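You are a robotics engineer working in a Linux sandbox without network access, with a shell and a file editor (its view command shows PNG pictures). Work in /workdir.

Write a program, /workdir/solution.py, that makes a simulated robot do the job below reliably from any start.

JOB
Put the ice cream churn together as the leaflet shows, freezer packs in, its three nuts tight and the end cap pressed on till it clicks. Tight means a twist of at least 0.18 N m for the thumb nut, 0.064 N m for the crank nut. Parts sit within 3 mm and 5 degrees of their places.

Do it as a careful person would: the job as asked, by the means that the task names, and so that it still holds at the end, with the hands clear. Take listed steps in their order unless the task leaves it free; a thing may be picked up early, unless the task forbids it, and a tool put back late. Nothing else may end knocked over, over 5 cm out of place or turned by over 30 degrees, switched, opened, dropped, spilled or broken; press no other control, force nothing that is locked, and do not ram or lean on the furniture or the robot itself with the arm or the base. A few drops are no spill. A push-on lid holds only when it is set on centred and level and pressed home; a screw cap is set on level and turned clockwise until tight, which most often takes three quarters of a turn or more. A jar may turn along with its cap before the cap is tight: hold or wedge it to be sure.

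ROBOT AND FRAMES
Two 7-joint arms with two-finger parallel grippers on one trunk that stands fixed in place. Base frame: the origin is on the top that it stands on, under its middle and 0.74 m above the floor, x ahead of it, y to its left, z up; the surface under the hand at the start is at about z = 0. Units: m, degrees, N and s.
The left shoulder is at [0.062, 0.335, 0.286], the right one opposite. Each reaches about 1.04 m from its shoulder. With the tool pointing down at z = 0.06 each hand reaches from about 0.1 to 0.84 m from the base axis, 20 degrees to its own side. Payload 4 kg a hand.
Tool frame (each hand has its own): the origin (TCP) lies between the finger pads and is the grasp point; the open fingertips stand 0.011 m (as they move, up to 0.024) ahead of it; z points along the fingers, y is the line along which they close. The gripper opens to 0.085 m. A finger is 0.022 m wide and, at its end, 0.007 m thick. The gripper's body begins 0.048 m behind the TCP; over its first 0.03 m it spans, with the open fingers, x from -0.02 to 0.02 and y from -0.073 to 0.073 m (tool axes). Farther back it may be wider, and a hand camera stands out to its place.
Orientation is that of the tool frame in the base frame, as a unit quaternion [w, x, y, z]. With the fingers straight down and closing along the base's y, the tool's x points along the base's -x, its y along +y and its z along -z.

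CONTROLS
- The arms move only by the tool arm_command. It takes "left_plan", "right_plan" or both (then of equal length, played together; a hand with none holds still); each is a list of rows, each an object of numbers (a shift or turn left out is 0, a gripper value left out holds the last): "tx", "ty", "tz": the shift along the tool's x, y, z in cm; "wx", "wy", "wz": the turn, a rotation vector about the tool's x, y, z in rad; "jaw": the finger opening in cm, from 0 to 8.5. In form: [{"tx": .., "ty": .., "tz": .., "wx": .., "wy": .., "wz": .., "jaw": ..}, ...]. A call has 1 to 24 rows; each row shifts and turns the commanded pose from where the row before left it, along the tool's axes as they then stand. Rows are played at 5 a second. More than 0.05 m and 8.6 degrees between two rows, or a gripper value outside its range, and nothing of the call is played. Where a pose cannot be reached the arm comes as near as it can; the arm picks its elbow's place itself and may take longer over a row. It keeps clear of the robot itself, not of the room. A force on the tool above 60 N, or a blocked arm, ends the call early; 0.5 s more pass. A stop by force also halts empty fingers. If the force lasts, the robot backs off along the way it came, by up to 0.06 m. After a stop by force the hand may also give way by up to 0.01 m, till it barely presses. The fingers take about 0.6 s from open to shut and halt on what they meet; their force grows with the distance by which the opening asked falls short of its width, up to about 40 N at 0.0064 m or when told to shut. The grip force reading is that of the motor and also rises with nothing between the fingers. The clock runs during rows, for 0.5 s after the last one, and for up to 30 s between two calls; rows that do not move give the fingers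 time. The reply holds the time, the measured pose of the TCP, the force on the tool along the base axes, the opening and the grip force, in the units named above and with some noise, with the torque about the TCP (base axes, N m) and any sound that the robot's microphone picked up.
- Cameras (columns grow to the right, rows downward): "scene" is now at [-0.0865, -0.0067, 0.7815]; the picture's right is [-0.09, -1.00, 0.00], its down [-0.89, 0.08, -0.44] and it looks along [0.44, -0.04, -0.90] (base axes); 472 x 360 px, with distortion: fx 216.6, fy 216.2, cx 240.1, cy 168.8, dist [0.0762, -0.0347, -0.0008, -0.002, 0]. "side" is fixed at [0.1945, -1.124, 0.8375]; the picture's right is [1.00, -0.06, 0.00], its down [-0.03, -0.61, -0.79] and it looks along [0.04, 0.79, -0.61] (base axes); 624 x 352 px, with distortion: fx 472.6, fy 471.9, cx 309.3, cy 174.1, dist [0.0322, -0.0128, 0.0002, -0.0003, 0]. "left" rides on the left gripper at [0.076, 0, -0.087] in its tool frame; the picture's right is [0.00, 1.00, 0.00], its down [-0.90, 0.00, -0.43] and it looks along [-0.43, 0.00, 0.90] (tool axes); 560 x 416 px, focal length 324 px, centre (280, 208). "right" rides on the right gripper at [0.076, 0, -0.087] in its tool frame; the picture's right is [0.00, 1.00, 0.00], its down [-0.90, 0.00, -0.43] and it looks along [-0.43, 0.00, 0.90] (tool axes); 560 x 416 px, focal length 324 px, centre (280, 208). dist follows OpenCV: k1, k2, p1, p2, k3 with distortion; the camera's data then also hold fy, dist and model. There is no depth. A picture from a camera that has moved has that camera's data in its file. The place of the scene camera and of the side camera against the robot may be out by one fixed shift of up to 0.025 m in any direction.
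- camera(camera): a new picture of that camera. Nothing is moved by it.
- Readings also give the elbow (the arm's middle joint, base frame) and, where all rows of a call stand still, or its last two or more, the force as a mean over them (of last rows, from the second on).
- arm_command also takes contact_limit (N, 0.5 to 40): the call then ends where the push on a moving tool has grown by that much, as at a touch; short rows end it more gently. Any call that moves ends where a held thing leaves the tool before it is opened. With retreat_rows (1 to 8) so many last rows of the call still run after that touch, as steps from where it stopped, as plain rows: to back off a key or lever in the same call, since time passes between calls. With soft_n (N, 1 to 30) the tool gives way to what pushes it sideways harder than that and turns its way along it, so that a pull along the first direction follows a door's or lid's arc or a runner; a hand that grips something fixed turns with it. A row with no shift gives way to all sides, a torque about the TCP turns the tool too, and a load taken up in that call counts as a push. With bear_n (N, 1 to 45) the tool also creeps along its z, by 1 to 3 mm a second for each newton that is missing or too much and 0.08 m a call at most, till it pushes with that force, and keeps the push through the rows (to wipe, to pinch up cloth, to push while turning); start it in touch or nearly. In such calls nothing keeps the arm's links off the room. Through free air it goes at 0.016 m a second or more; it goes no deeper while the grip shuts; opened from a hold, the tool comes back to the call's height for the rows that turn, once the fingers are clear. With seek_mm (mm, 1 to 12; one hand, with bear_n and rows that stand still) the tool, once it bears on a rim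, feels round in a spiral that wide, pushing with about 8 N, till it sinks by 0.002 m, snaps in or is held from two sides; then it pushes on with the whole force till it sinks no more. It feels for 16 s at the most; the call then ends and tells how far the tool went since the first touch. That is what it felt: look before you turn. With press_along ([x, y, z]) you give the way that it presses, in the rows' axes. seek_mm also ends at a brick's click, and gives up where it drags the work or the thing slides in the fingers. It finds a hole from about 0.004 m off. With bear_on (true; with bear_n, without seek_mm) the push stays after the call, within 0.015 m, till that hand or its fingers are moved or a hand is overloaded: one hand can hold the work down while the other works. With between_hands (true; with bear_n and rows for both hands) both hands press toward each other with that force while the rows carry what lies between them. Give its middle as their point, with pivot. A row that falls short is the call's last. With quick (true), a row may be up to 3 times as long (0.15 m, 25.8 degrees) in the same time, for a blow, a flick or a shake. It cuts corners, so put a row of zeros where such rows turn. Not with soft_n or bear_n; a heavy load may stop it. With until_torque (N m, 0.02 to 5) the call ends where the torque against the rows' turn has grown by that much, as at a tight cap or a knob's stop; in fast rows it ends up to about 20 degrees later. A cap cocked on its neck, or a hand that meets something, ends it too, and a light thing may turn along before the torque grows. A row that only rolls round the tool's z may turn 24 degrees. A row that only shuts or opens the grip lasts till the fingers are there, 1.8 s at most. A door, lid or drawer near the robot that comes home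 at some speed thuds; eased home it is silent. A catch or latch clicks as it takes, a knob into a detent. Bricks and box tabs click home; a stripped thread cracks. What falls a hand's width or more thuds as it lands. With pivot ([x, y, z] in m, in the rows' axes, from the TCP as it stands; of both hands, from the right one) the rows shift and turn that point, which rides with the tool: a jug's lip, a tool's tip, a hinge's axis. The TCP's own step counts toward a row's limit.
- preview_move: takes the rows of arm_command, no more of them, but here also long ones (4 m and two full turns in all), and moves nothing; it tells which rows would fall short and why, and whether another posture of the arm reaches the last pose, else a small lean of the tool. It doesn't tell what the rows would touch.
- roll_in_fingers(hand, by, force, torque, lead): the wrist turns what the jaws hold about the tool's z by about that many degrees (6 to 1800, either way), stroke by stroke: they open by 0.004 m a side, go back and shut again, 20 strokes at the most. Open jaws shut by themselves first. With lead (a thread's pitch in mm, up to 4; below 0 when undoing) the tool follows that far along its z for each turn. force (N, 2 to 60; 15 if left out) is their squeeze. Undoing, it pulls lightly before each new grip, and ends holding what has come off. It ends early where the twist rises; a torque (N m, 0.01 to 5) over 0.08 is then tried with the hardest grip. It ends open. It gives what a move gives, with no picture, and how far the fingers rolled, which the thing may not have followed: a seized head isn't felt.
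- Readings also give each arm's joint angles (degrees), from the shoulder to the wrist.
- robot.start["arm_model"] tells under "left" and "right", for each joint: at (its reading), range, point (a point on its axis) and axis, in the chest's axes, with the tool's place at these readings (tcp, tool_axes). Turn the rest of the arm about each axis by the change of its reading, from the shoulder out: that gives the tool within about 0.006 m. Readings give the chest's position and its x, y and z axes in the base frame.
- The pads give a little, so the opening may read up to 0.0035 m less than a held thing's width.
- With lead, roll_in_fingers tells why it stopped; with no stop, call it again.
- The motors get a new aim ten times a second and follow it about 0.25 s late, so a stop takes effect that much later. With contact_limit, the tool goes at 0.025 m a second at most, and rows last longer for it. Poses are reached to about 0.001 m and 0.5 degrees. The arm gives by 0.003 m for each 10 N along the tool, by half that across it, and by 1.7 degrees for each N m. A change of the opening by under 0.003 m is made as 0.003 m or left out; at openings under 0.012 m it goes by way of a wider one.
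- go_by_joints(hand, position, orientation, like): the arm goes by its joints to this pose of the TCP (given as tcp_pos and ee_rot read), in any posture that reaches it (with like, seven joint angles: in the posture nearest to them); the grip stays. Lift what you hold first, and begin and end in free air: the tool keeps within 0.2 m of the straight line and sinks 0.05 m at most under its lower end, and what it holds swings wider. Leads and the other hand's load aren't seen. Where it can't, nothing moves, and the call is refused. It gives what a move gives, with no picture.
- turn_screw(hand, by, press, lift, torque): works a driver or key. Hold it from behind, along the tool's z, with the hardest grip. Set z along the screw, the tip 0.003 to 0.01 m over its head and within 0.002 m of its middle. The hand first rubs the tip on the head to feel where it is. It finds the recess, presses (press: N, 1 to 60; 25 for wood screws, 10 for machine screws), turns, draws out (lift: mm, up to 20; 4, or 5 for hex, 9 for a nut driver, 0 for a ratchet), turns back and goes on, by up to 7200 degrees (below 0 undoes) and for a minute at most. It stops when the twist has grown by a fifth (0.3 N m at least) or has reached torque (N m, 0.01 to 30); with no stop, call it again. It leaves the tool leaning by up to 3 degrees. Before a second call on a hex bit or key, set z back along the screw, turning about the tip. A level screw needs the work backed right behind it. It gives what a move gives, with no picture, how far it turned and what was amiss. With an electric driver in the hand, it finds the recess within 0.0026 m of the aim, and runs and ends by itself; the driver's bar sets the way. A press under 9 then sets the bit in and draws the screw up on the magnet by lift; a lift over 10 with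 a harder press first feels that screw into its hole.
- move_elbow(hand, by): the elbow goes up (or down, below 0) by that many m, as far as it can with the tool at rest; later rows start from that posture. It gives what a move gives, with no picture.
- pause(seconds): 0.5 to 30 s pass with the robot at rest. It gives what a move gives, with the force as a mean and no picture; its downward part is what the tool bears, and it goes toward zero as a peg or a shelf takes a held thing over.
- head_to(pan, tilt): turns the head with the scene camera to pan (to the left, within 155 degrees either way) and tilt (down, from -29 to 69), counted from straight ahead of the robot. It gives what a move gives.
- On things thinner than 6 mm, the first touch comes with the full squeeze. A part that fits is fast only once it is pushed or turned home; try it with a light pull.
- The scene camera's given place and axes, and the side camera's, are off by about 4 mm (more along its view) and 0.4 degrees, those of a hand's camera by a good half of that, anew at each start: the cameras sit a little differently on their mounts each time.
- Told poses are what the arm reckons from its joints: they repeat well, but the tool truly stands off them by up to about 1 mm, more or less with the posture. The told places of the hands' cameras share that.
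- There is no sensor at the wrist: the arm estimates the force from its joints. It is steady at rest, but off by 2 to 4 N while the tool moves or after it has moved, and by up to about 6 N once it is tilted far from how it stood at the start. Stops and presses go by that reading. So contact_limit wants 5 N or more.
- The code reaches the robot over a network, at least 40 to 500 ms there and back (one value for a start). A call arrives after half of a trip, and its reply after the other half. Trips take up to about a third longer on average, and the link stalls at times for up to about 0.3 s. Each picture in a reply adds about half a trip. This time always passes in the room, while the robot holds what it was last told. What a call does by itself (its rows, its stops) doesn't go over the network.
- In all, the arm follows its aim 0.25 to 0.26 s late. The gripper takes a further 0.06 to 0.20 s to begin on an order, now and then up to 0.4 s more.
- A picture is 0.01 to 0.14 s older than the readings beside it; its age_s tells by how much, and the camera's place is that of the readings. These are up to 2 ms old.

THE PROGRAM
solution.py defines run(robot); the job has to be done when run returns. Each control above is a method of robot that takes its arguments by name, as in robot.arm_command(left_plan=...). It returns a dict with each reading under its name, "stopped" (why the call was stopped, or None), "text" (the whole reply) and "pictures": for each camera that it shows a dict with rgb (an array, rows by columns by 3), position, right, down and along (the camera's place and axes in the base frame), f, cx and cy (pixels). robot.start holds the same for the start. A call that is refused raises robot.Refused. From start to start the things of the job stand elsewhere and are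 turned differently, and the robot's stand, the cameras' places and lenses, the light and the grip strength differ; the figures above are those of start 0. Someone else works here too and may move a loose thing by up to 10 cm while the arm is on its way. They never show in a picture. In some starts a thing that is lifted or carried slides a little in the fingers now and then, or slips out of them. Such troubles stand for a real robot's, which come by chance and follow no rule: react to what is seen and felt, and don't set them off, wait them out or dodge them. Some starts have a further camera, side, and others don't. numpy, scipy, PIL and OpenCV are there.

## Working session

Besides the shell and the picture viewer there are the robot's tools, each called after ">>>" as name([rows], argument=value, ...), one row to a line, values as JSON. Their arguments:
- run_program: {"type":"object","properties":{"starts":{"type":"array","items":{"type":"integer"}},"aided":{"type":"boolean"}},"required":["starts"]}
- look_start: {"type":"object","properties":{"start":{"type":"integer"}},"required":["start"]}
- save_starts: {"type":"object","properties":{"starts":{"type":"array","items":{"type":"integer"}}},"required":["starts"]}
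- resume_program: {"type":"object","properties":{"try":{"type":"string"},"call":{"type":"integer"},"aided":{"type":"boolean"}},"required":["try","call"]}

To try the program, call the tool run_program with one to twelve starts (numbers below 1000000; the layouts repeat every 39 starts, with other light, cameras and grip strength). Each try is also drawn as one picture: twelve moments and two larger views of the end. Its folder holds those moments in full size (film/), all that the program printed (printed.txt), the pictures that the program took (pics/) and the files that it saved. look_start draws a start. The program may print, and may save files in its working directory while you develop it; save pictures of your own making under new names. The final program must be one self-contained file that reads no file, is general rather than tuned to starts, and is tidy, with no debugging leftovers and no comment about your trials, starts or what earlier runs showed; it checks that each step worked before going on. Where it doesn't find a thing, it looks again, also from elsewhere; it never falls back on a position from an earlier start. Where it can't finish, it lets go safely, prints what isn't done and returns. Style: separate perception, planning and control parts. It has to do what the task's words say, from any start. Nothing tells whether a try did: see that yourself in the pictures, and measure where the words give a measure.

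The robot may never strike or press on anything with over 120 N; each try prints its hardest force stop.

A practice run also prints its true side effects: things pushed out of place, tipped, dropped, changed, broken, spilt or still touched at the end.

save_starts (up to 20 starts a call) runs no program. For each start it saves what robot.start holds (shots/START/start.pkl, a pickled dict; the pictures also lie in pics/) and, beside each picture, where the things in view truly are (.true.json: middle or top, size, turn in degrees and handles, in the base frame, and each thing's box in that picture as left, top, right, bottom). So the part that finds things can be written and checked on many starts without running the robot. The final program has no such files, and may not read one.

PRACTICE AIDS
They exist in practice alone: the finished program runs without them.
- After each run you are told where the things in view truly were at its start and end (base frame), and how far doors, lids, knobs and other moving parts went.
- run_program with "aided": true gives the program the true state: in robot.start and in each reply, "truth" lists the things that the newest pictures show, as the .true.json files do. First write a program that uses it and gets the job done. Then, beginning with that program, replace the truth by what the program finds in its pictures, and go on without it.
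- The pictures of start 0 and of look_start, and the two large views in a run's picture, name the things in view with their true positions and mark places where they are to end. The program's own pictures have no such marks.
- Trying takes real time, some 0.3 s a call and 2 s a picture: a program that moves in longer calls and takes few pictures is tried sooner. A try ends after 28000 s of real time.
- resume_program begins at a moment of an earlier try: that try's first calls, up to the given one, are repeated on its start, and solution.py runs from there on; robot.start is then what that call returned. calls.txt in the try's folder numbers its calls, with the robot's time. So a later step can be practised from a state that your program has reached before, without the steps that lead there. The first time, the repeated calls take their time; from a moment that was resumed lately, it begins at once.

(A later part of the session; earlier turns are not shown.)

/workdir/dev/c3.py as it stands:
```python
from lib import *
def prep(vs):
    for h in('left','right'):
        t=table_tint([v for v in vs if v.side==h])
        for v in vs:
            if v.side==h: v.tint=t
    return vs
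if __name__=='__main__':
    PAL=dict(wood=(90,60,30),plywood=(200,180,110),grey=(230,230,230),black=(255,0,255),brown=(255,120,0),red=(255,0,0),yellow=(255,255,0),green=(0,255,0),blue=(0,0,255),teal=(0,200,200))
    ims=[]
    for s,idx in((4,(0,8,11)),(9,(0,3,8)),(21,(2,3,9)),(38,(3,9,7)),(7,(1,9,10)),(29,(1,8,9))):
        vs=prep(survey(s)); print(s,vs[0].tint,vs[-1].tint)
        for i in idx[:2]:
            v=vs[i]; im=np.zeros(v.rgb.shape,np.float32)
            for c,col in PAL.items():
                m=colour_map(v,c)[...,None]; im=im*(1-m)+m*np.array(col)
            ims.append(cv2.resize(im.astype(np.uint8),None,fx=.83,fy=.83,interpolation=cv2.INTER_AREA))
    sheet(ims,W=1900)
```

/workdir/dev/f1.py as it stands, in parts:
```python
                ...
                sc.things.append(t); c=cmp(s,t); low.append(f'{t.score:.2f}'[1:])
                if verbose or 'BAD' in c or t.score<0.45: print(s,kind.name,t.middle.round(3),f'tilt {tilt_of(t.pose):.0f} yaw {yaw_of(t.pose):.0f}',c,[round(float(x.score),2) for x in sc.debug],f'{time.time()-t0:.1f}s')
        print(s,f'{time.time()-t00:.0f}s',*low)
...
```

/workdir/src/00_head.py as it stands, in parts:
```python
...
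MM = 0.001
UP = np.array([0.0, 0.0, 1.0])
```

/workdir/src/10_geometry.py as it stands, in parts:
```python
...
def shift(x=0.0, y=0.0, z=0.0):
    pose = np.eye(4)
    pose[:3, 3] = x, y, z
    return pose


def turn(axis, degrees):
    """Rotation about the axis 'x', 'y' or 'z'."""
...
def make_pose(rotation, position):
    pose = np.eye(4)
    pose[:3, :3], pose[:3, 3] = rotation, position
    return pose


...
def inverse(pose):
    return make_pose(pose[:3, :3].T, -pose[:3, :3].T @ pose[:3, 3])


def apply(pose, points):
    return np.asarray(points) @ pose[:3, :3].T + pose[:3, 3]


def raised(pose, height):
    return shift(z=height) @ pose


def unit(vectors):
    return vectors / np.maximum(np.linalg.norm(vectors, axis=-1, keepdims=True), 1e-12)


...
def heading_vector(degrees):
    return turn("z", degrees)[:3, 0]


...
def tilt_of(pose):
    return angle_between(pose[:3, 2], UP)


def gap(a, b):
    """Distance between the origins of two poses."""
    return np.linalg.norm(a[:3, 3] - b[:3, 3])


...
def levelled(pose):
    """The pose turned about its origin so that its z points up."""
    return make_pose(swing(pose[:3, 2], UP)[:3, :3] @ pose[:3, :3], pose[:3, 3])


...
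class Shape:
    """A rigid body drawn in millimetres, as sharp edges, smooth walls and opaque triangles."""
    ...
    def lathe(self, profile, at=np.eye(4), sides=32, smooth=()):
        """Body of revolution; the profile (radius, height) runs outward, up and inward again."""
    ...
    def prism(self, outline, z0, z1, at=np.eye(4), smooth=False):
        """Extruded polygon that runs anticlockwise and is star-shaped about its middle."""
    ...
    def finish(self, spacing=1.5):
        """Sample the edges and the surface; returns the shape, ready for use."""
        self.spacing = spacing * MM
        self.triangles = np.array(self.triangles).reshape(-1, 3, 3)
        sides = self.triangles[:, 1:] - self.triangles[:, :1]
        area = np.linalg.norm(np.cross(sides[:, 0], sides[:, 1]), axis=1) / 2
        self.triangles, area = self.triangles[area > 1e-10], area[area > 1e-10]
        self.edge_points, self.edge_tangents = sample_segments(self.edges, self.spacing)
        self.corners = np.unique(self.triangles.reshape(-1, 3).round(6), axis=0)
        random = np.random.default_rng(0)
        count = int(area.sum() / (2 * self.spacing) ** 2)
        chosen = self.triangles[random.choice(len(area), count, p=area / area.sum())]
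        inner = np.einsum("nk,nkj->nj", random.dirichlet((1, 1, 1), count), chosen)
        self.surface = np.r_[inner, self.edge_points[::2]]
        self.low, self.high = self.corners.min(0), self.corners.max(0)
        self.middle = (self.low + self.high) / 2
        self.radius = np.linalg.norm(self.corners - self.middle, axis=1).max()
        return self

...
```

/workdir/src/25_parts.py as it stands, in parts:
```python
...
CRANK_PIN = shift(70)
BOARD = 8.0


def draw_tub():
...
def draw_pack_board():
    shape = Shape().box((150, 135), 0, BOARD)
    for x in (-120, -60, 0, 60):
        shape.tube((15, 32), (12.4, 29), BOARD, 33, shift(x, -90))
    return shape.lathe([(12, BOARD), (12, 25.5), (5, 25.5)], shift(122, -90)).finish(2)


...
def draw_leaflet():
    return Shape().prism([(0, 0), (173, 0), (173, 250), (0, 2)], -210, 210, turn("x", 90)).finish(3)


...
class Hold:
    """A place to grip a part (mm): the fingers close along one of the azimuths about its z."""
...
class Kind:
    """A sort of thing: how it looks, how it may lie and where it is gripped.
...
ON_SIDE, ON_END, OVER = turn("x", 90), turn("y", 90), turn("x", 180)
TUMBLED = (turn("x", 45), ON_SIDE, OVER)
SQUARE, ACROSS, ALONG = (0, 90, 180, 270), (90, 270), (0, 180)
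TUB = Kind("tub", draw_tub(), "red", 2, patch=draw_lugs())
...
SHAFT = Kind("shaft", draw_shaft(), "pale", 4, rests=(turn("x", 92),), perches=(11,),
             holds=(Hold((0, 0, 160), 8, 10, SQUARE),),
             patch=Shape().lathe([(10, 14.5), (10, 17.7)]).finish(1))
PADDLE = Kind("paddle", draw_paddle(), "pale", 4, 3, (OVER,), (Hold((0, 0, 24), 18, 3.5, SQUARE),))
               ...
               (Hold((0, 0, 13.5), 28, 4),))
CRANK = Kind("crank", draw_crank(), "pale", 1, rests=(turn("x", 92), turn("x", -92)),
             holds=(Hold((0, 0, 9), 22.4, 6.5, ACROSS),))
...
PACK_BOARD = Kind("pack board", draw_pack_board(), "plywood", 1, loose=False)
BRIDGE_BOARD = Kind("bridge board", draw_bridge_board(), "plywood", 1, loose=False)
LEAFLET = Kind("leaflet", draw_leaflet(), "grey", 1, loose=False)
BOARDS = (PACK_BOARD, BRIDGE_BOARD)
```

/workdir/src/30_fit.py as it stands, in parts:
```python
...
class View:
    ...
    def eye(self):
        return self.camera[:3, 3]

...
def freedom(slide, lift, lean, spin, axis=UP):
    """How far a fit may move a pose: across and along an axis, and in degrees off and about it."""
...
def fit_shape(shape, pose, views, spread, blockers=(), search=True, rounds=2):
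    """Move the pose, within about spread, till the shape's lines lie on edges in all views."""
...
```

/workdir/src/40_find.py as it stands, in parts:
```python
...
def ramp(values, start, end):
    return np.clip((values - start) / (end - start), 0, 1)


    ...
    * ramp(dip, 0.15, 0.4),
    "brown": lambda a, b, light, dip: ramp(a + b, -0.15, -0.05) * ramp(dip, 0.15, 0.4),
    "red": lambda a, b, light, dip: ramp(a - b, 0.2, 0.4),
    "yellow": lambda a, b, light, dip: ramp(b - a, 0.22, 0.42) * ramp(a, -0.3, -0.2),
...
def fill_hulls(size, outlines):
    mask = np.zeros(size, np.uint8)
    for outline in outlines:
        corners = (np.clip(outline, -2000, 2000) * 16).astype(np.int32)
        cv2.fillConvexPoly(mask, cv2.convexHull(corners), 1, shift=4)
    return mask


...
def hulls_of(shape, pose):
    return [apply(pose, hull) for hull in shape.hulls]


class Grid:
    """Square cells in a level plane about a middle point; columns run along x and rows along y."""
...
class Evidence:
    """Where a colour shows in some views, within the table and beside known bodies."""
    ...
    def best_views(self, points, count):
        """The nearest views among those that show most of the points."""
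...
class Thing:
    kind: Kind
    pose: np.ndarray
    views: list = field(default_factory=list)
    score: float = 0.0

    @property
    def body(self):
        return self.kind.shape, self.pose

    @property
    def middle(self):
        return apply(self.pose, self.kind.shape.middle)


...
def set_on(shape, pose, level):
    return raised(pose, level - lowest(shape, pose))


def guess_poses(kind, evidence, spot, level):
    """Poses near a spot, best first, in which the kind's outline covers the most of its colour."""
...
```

```bash
cd /workdir; python - <<'E'
p='/workdir/src/40_find.py'; s=open(p).read()
s=s.replace('''    "brown": lambda a, b, light, dip: ramp(a + b, -0.15, -0.05) * ramp(dip, 0.15, 0.4),
''','''    "brown": lambda a, b, light, dip: ramp(1.5 * a - 0.5 * b, 0.05, 0.11) * ramp(a - b, 0.3, 0.2)
    * ramp(dip, 0.0, 0.15),
''')
s=s.replace('''    views: list = field(default_factory=list)
    score''','''    score''')
open(p,'w').write(s)
p='/workdir/src/25_parts.py'; s=open(p).read()
s=s.replace('''    return Shape().prism([(0, 0), (173, 0), (173, 250), (0, 2)], -210, 210, turn("x", 90)).finish(3)''','''    return Shape().prism([(0, 0), (286, 0), (143, 259)], -210.5, 210.5, turn("x", 90)).finish(3)''')
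s=s.replace('''LEAFLET = Kind("leaflet", draw_leaflet(), "grey", 1,''','''LEAFLET = Kind("leaflet", draw_leaflet(), "grey", 2,''')
s=s.replace('''             holds=(Hold((0, 0, 160), 8, 10, SQUARE),),
             patch=Shape().lathe([(10, 14.5), (10, 17.7)]).finish(1))''','''             holds=(Hold((0, 0, 160), 8, 10, SQUARE),))''')
s=s.replace('''shape.lathe([(12, BOARD), (12, 25.5), (5, 25.5)], shift(122, -90))''','''shape.lathe([(12, BOARD), (12, 25.5), (5, 25.5)], STAND)''')
s=s.replace('''BOARD = 8.0
''','''BOARD = 8.0
STAND = shift(122, -90)
''')
s=s.replace('''TUMBLED = (turn("x", 45), ON_SIDE, OVER)''','''TUMBLED = (turn("x", 25), turn("x", 52), ON_SIDE, OVER)''')
s=s.replace('''rests=(turn("x", 92), turn("x", -92)),''','''rests=tuple(turn("x", a) for a in (20, -20, 92, -92)),''')
open(p,'w').write(s)
p='/workdir/src/10_geometry.py'; s=open(p).read()
s=s.replace('''        self.low, self.high = self.corners.min(0)''','''        self.centre = inner.mean(0) if count else np.zeros(3)
        self.low, self.high = self.corners.min(0)''')
s=s.replace('''def unit(vectors):''','''def metres(pose):
    """A pose of a drawing, brought from millimetres to metres."""
    return make_pose(pose[:3, :3], pose[:3, 3] * MM)


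def unit(vectors):''')
open(p,'w').write(s)
E
cat > src/45_scene.py <<'E'


class Scene:
    """What is known to be on the table."""

    MIDDLE, HALF = np.array([0.29, 0.0, 0.0]), np.array([0.39, 0.9])
    SURE = 0.5

    def __init__(self):
        self.things, self.clutter = [], []
        self.grid = Grid(self.MIDDLE, self.HALF, 3 * MM)
        self.table = np.ones(self.grid.size, np.uint8)

    def all_of(self, *kinds):
        return [thing for thing in self.things if thing.kind in kinds]

    def floor(self, points):
        """Height of the table or of a board under points."""
        heights = np.zeros(points.shape[:-1])
        for board in self.all_of(*BOARDS):
            local = apply(inverse(board.pose), points)[..., :2]
            heights[(abs(local) < board.kind.shape.high[:2]).all(-1)] = BOARD * MM
        return heights

    def is_level(self, point, radius):
        """Whether no edge of a board runs within radius of a point."""
        ring = np.array([heading_vector(angle) for angle in range(0, 360, 30)])
        return np.ptp(self.floor(point + radius * ring)) == 0

    def evidence(self, colour, views, *without):
        hulls = [hull for thing in self.things if thing not in without
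                 for hull in hulls_of(*thing.body)[thing.kind in BOARDS:]]
        return Evidence(colour, views, hulls + self.clutter, self.grid, self.table)

    def outline_table(self, views):
        """Find how far the table goes and where cloth lies on it."""
        wood = (self.evidence("wood", views).share(self.grid) > 0.6).astype(np.uint8)
        wood = cv2.morphologyEx(wood, cv2.MORPH_OPEN, np.ones((9, 9), np.uint8))
        hull = fill_hulls(self.grid.size, [np.argwhere(wood)[:, ::-1]])
        self.table = cv2.erode(hull, np.ones((5, 5), np.uint8))
        cloth = (self.evidence("teal", views).share(self.grid) > 0.45).astype(np.uint8)
        cloth = cv2.morphologyEx(cloth, cv2.MORPH_OPEN, np.ones((9, 9), np.uint8))
        for outline in cv2.findContours(cloth, cv2.RETR_EXTERNAL, cv2.CHAIN_APPROX_SIMPLE)[0]:
            foot = np.array([self.grid.point(row, column) for column, row in outline[:, 0]])
            self.clutter.append(np.r_[foot, 0.8 * foot + 0.2 * foot.mean(0) + 0.04 * UP])

    def spots(self, kind, evidence, near, reach):
        """Likely places of a kind: where its colour shows from all sides at its height."""
        patch, cell = kind.patch, self.grid.cell
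        size = np.clip(np.sort(np.ptp(patch.hulls[0], axis=0))[1], 0.015, 0.2) / cell
        allowed = self.table
        if near is not None:
            centre = ((near - self.grid.corner)[:2] / cell).astype(int).tolist()
            allowed = allowed & cv2.circle(0 * allowed, centre, int(reach / cell), 1, -1)
        found = []
        for height in {round(apply(set_on(kind.shape, rest, 0.004), patch.middle)[2] / 0.015)
                       for rest in kind.rests}:
            grid = Grid(self.MIDDLE + 0.015 * height * UP, self.HALF, cell)
            share = evidence.share(grid) ** 2
            blobs = cv2.GaussianBlur(share, (0, 0), size / 4)
            blobs = (blobs - 0.7 * kind.loose * cv2.blur(share, (int(3 * size),) * 2)) * allowed
            for _ in range(5):
                row, column = np.unravel_index(blobs.argmax(), blobs.shape)
                found.append((blobs[row, column], grid.point(row, column)))
                cv2.circle(blobs, (int(column), int(row)), int(size + patch.radius / cell / 2), 0, -1)
        found.sort(key=lambda spot: -spot[0])
        spots = []
        for value, point in found:
            if value > max(0.2 * found[0][0], 0.02) and all(
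                    np.linalg.norm(point - other) > 0.02 for other in spots):
                spots.append(point)
        return spots[:6]

    def settle(self, shape, pose):
        """The pose in which a shape comes to rest if it only tips and sinks."""
        centre = apply(pose, shape.centre)
        points = apply(pose, np.r_[shape.corners, shape.surface]) - centre
        points = points[points[:, 2] < points[:, 2].min() + 0.022]
        points = points[::len(points) // 900 + 1]
        axes = np.array([heading_vector(angle) for angle in range(0, 360, 15)] + [np.zeros(3)])
        tip, step = np.eye(3), np.radians(2)
        for _ in range(40):
            tips = Rotation.from_rotvec(axes * step).as_matrix() @ tip
            moved = points @ tips.transpose(0, 2, 1)
            heights = (self.floor(centre + moved) - moved[..., 2]).max(1)
            if heights.min() < heights[-1] - 1e-6:
                tip = tips[heights.argmin()]
            elif (step := step / 2) < 0.002:
                break
        pose = make_pose(tip, np.r_[centre[:2], heights.min()]) @ shift(*-centre) @ pose
        return levelled(pose) if tilt_of(pose) < 2 else pose

    def resting(self, kind, pose):
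        """Distinct poses near a given one in which a thing can rest."""
        if not kind.loose or kind is TUB:
            return [set_on(kind.shape, levelled(pose), 0)]
        poses = [set_on(kind.shape, levelled(pose), perch * MM) for perch in kind.perches
                 if tilt_of(pose) < 20]
        level = self.is_level(apply(pose, kind.shape.middle), kind.shape.radius + 0.004)
        for x, y in [(0, 0)] + [(3, 3), (-3, 3), (3, -3), (-3, -3)] * (not level):
            rest = self.settle(kind.shape, shift(x * MM, y * MM) @ pose)
            rest = shift(-x * MM, -y * MM) @ rest
            if all(abs(rest - other)[2] @ [10, 10, 0, 400] > 1 for other in poses):
                poses.append(rest)
        return poses

    def judge(self, kind, pose, evidence, views, spread):
        """Fit a thing to the views and give it a score for its colour and its edges."""
        blockers = [thing.body for thing in self.things
                    if thing.kind.loose and gap(thing.pose, pose) < 0.25]
        fit = fit_shape(kind.shape, pose, views, spread, blockers)
        mirrors = kind is SHAFT and tilt_of(pose) < 20
        match = 0.7 if mirrors else max(evidence.match(kind.patch, fit.pose, views), 0)
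        return Thing(kind, fit.pose, np.sqrt(match * fit.support) - 0.02 * tilt_of(fit.pose) / 90)

    def refine(self, kind, pose, evidence, views):
        """The thing that fits the views best near a pose; resting poses are preferred."""
        slack = np.clip(kind.shape.radius / 15, 3 * MM, 8 * MM)
        lean = np.clip(0.3 / kind.shape.radius, 2, 10)
        spin = min(lean, 8) if kind.turns or tilt_of(pose) > 10 else 0.01
        free = self.judge(kind, pose, evidence, views, freedom(slack, slack, lean, spin))
        options = [free] * (kind.loose and kind is not TUB and len(views) > 1)
        starts = [free.pose] + [pose] * (tilt_of(pose) < 1 < tilt_of(free.pose) / 5)
        for rest in [rest for start in starts for rest in self.resting(kind, start)]:
            loose = 0.01 if tilt_of(rest) < 1 else 1
            spread = freedom(slack, loose * 0.7 * MM, loose * 2, spin)
            options.append(self.judge(kind, rest, evidence, views, spread))
            options[-1].score += 0.03
        return max(options, key=lambda option: option.score)

    def guesses(self, kind, evidence, near, reach):
        """Rough poses for a kind, each with the views that show it best."""
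        guesses = []
        for spot in self.spots(kind, evidence, near, reach):
            level = self.floor(spot) * kind.loose
            poses = guess_poses(kind, evidence, spot, level)
            if poses and not kind.loose:
                poses = guess_poses(kind, evidence, apply(poses[0], kind.patch.middle), level)
            kept = []
            for pose in poses:
                alike = sum(np.allclose(pose[2, :3], other[2, :3]) for other in kept)
                if alike < 2 and not (kind is SHAFT and tilt_of(pose) < 20):
                    kept.append(pose)
            for pose in kept[:7]:
                if views := evidence.best_views(apply(pose, kind.patch.surface[::20]), 3):
                    match = evidence.match(kind.patch, pose, views) - 0.04 * tilt_of(pose) / 90
                    guesses.append((match, pose, views))
        guesses.sort(key=lambda guess: -guess[0])
        return [guess[1:] for guess in guesses[:6] if guess[0] > max(0.6 * guesses[0][0], 0.15)]

    def find(self, kind, views, near=None, reach=0.13):
        """The best sighting of a thing of a kind that is not among the known ones, or None."""
        evidence = self.evidence(kind.colour, views)
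        guesses = self.guesses(kind, evidence, near, reach)
        for board in self.all_of(PACK_BOARD) * (kind is SHAFT):
            pose = raised(board.pose @ metres(STAND), kind.perches[0] * MM)
            guesses.append((pose, evidence.best_views(apply(pose, kind.shape.surface[::20]), 3)))
        sightings = [self.refine(kind, pose, evidence, seen) for pose, seen in guesses if seen]
        self.debug = sorted(sightings, key=lambda t: -t.score)
        return max(sightings, key=lambda thing: thing.score, default=None)
E
cd dev; sed -i 's/t.score<0.45/t.score<0.55/' f1.py; export OMP_NUM_THREADS=1 OPENBLAS_NUM_THREADS=1; (python f1.py 0 1 4 5 7 9 12 > ../tmp/a.txt &  python f1.py 16 19 21 24 29 30 38 > ../tmp/b.txt; wait); cat ../tmp/a.txt ../tmp/b.txt
```

```text
Traceback (most recent call last):
  File "/workdir/dev/f1.py", line 26, in <module>
    t0=time.time(); t=sc.find(kind,vs)
                      ~~~~~~~^^^^^^^^^
  File "/workdir/src/45_scene.py", line 158, in find
    sightings = [self.refine(kind, pose, evidence, seen) for pose, seen in guesses if seen]
                 ~~~~~~~~~~~^^^^^^^^^^^^^^^^^^^^^^^^^^^^
  File "/workdir/src/45_scene.py", line 123, in refine
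    starts = [free.pose] + [pose] * (tilt_of(pose) < 1 < tilt_of(free.pose) / 5)
                           ~~~~~~~^~~~~~~~~~~~~~~~~~~~~~~~~~~~~~~~~~~~~~~~~~~~~~
TypeError: can't multiply sequence by non-int of type 'numpy.bool'
Traceback (most recent call last):
  File "/workdir/dev/f1.py", line 26, in <module>
    t0=time.time(); t=sc.find(kind,vs)
                      ~~~~~~~^^^^^^^^^
  File "/workdir/src/45_scene.py", line 158, in find
    sightings = [self.refine(kind, pose, evidence, seen) for pose, seen in guesses if seen]
                 ~~~~~~~~~~~^^^^^^^^^^^^^^^^^^^^^^^^^^^^
  File "/workdir/src/45_scene.py", line 123, in refine
    starts = [free.pose] + [pose] * (tilt_of(pose) < 1 < tilt_of(free.pose) / 5)
                           ~~~~~~~^~~~~~~~~~~~~~~~~~~~~~~~~~~~~~~~~~~~~~~~~~~~~~
TypeError: can't multiply sequence by non-int of type 'numpy.bool'
```

```bash
cd /workdir; wc -l src/*.py; cat src/00_head.py src/10_geometry.py src/20_shapes.py
```

```text
   17 src/00_head.py
  209 src/10_geometry.py
   43 src/20_shapes.py
  187 src/25_parts.py
  189 src/30_fit.py
   42 src/35_mount.py
  203 src/40_find.py
  160 src/45_scene.py
   57 src/50_kinematics.py
   78 src/70_arm.py
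 1185 total
"""Assemble the ice cream churn of the leaflet with two arms and their hand cameras.

The file has five parts: geometry and shapes, perception (pictures to poses), planning (poses
to grasps, views and paths), control (moves of the arms) and the job itself.
Lengths are in metres and angles in degrees, except in part drawings, which are in millimetres.
"""
import itertools
from dataclasses import dataclass, field
from functools import lru_cache

import cv2
import numpy as np
from scipy.spatial import cKDTree
from scipy.spatial.transform import Rotation

MM = 0.001
UP = np.array([0.0, 0.0, 1.0])


# ======================================================================================
# Geometry: poses are 4 x 4 matrices
# ======================================================================================

def shift(x=0.0, y=0.0, z=0.0):
    pose = np.eye(4)
    pose[:3, 3] = x, y, z
    return pose


def turn(axis, degrees):
    """Rotation about the axis 'x', 'y' or 'z'."""
    i, j = {"x": (1, 2), "y": (2, 0), "z": (0, 1)}[axis]
    c, s = np.cos(np.radians(degrees)), np.sin(np.radians(degrees))
    pose = np.eye(4)
    pose[[i, i, j, j], [i, j, i, j]] = c, -s, s, c
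    return pose


def make_pose(rotation, position):
    pose = np.eye(4)
    pose[:3, :3], pose[:3, 3] = rotation, position
    return pose


def nudge(step):
    """Pose of a shift and a rotation vector (rad), given as six numbers."""
    return make_pose(cv2.Rodrigues(np.array(step[3:], float))[0], step[:3])


def step_of(pose):
    """The inverse of nudge."""
    return np.r_[pose[:3, 3], Rotation.from_matrix(pose[:3, :3]).as_rotvec()]


def inverse(pose):
    return make_pose(pose[:3, :3].T, -pose[:3, :3].T @ pose[:3, 3])


def apply(pose, points):
    return np.asarray(points) @ pose[:3, :3].T + pose[:3, 3]


def raised(pose, height):
    return shift(z=height) @ pose


def metres(pose):
    """A pose of a drawing, brought from millimetres to metres."""
    return make_pose(pose[:3, :3], pose[:3, 3] * MM)


def unit(vectors):
    return vectors / np.maximum(np.linalg.norm(vectors, axis=-1, keepdims=True), 1e-12)


def wrap(degrees, period=360.0):
    return (degrees + period / 2) % period - period / 2


def bearing(vector):
    return np.degrees(np.arctan2(vector[1], vector[0]))


def heading_vector(degrees):
    return turn("z", degrees)[:3, 0]


def angle_between(a, b):
    return np.degrees(np.arccos(np.clip(unit(a) @ unit(b), -1, 1)))


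def tilt_of(pose):
    return angle_between(pose[:3, 2], UP)


def gap(a, b):
    """Distance between the origins of two poses."""
    return np.linalg.norm(a[:3, 3] - b[:3, 3])


def swing(a, b):
    """The least rotation that takes direction a to direction b."""
    axis = np.cross(a, b)
    return nudge(np.r_[0, 0, 0, unit(axis) * np.arctan2(np.linalg.norm(axis), np.dot(a, b))])


def levelled(pose):
    """The pose turned about its origin so that its z points up."""
    return make_pose(swing(pose[:3, 2], UP)[:3, :3] @ pose[:3, :3], pose[:3, 3])


def yaw_of(pose):
    return bearing(levelled(pose)[:3, 0])


def blend(a, b, share):
    """The pose a share of the way from a to b."""
    rotation = step_of(inverse(a) @ b) * [0, 0, 0, share, share, share]
    return make_pose((a @ nudge(rotation))[:3, :3], a[:3, 3] + share * (b[:3, 3] - a[:3, 3]))


class Shape:
    """A rigid body drawn in millimetres, as sharp edges, smooth walls and opaque triangles."""

    def __init__(self):
        self.edges, self.walls, self.triangles, self.hulls = [], [], [], []

    def _loft(self, rings, at, sharp_rings, sharp_sides):
        """Join closed polygons of equal corner count; returns their corners in metres."""
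        rings = [apply(at, ring) * MM for ring in rings]
        for ring, sharp in zip(rings, sharp_rings):
            if sharp:
                self.edges += zip(ring, np.roll(ring, -1, axis=0))
        for a, b in zip(rings, rings[1:]):
            a_next, b_next = np.roll(a, -1, axis=0), np.roll(b, -1, axis=0)
            self.triangles += [*zip(a, a_next, b_next), *zip(a, b_next, b)]
            if sharp_sides and abs((a[0] - b[0]) @ at[:3, 2]) > 0.1 * MM:
                self.edges += zip(a, b)
        return rings

    def lathe(self, profile, at=np.eye(4), sides=32, smooth=()):
        """Body of revolution; the profile (radius, height) runs outward, up and inward again."""
        angles = np.linspace(0, 2 * np.pi, sides, endpoint=False)
        rings = [np.c_[r * np.cos(angles), r * np.sin(angles), np.full(sides, z)]
                 for r, z in profile]
        sharp = [r > 0 and i not in smooth for i, (r, _) in enumerate(profile)]
        rings = self._loft(rings, at, sharp, False)
        for (r0, z0), (r1, z1), a, b in zip(profile, profile[1:], rings, rings[1:]):
            if z1 > z0:
                self.walls.append((a.mean(0), b.mean(0), r0 * MM, r1 * MM))
                self.hulls.append(np.r_[a[::2], b[::2]])
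        return self

    def tube(self, outer, inner, z0, z1, at=np.eye(4)):
        """Box with the half sizes outer and a square-cornered hole with the half sizes inner."""
        corners = np.array([(1, 1), (-1, 1), (-1, -1), (1, -1)])
        levels = [(inner, z0), (outer, z0), (outer, z1), (inner, z1), (inner, z0)]
        rings = [np.c_[corners * half, np.full(4, z)] for half, z in levels]
        hollow = max(inner) > 0
        rings = self._loft(rings[:4 + hollow], at, [hollow, True, True, hollow, False], False)
        self.edges += zip(rings[1], rings[2])
        self.hulls.append(np.r_[rings[1], rings[2]])
        return self

    def box(self, half, z0, z1, at=np.eye(4)):
        return self.tube(half, (0, 0), z0, z1, at)

    def prism(self, outline, z0, z1, at=np.eye(4), smooth=False):
        """Extruded polygon that runs anticlockwise and is star-shaped about its middle."""
        outline = np.asarray(outline, float)
        middle = np.tile(outline.mean(0), (len(outline), 1))
        levels = [(middle, z0), (outline, z0), (outline, z1), (middle, z1)]
        rings = [np.c_[ring, np.full(len(ring), z)] for ring, z in levels]
        rings = self._loft(rings, at, [False, True, True, False], not smooth)
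        self.hulls.append(np.r_[rings[1], rings[2]])
        return self

    def finish(self, spacing=1.5):
        """Sample the edges and the surface; returns the shape, ready for use."""
        self.spacing = spacing * MM
        self.triangles = np.array(self.triangles).reshape(-1, 3, 3)
        sides = self.triangles[:, 1:] - self.triangles[:, :1]
        area = np.linalg.norm(np.cross(sides[:, 0], sides[:, 1]), axis=1) / 2
        self.triangles, area = self.triangles[area > 1e-10], area[area > 1e-10]
        self.edge_points, self.edge_tangents = sample_segments(self.edges, self.spacing)
        self.corners = np.unique(self.triangles.reshape(-1, 3).round(6), axis=0)
        random = np.random.default_rng(0)
        count = int(area.sum() / (2 * self.spacing) ** 2)
        chosen = self.triangles[random.choice(len(area), count, p=area / area.sum())]
        inner = np.einsum("nk,nkj->nj", random.dirichlet((1, 1, 1), count), chosen)
        self.surface = np.r_[inner, self.edge_points[::2]]
        self.centre = inner.mean(0) if count else np.zeros(3)
        self.low, self.high = self.corners.min(0), self.corners.max(0)
        self.middle = (self.low + self.high) / 2
        self.radius = np.linalg.norm(self.corners - self.middle, axis=1).max()
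        return self

    def contours(self, eye):
        """Points and tangents of all lines that may show from the eye, hidden or not."""
        outlines = []
        for a, b, r0, r1 in self.walls:
            length = np.linalg.norm(b - a)
            axis = (b - a) / length
            height = (eye - a) @ axis
            out = eye - a - height * axis
            cos = (r0 + height * (r1 - r0) / length) / max(np.linalg.norm(out), 1e-9)
            if abs(cos) < 1:
                out = unit(out)
                side = np.sqrt(1 - cos * cos) * np.cross(axis, out)
                outlines += [(a + r0 * v, b + r1 * v) for v in (cos * out + side, cos * out - side)]
        points, tangents = sample_segments(outlines, self.spacing)
        return np.r_[self.edge_points, points], np.r_[self.edge_tangents, tangents]


def sample_segments(segments, spacing):
    """Evenly spaced points along a list of segments, with their directions."""
    if not len(segments):
        return np.zeros((0, 3)), np.zeros((0, 3))
    segments = np.array(segments)
    spans = segments[:, 1] - segments[:, 0]
    lengths = np.maximum(np.linalg.norm(spans, axis=1), 1e-9)
    ends = np.cumsum(lengths)
    stations = np.arange(spacing / 2, ends[-1], spacing)
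    index = np.searchsorted(ends, stations)
    back = (ends[index] - stations) / lengths[index]
    return segments[index, 1] - back[:, None] * spans[index], unit(spans[index])


def fingertip(opening):
    """How far the fingertips stand ahead of the TCP."""
    return np.sqrt(0.0571 ** 2 - (opening / 2 - 0.0056) ** 2) - 0.0328


def gripper_blocks(opening):
    """Convex pieces of a hand: (half width along x, middle in x, outline in y and z), in mm."""
    a, tip = opening / 2 / MM, fingertip(opening) / MM
    finger = [(11, 0, [(a, tip - 38), (a + 7.5, tip - 38), (a + 7.5, tip), (a, tip)]),
              (8, 0, [(a + 7, tip - 38), (a + 14, tip - 38), (a + 13, tip - 7), (a + 7, tip - 5)]),
              (20, 0, [(5, -84), (19, -84), (a + 15, tip - 46), (a + 12, tip - 36),
                       (a + 1, tip - 40)]),
              (14, 0, [(a + 8, tip - 48), (48, -80), (66 + a / 7, -72 - a / 3),
                       (a + 31, tip - 40), (a + 14, tip - 34)])]
    mirrored = [(half, x, [(-y, z) for y, z in outline[::-1]]) for half, x, outline in finger]
    body = [(20, 0, [(-45, -90), (45, -90), (42, -72), (20, -48), (-20, -48), (-42, -72)])]
    return finger + mirrored + body


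@lru_cache(maxsize=None)
def gripper_shape(half_millimetres):
    shape = Shape()
    for half, x, outline in gripper_blocks(half_millimetres * MM / 2):
        shape.prism(outline, x - half, x + half, turn("z", 90) @ turn("x", 90))
    return shape.finish(8)


def gripper_bodies(view):
    if view.tool is None:
        return []
    return [(gripper_shape(round(2 * view.opening / MM)), view.tool)]


def rod(a, b, radius):
    """Corners of a convex body that holds a thick line."""
    ring = np.array([heading_vector(angle) for angle in range(0, 360, 30)]) * radius
    ring = ring @ swing(UP, unit(b - a))[:3, :3].T
    return np.r_[a + ring, b + ring]


POLE = (np.zeros(3), np.array([0, 0, 0.85]), 0.052)
```

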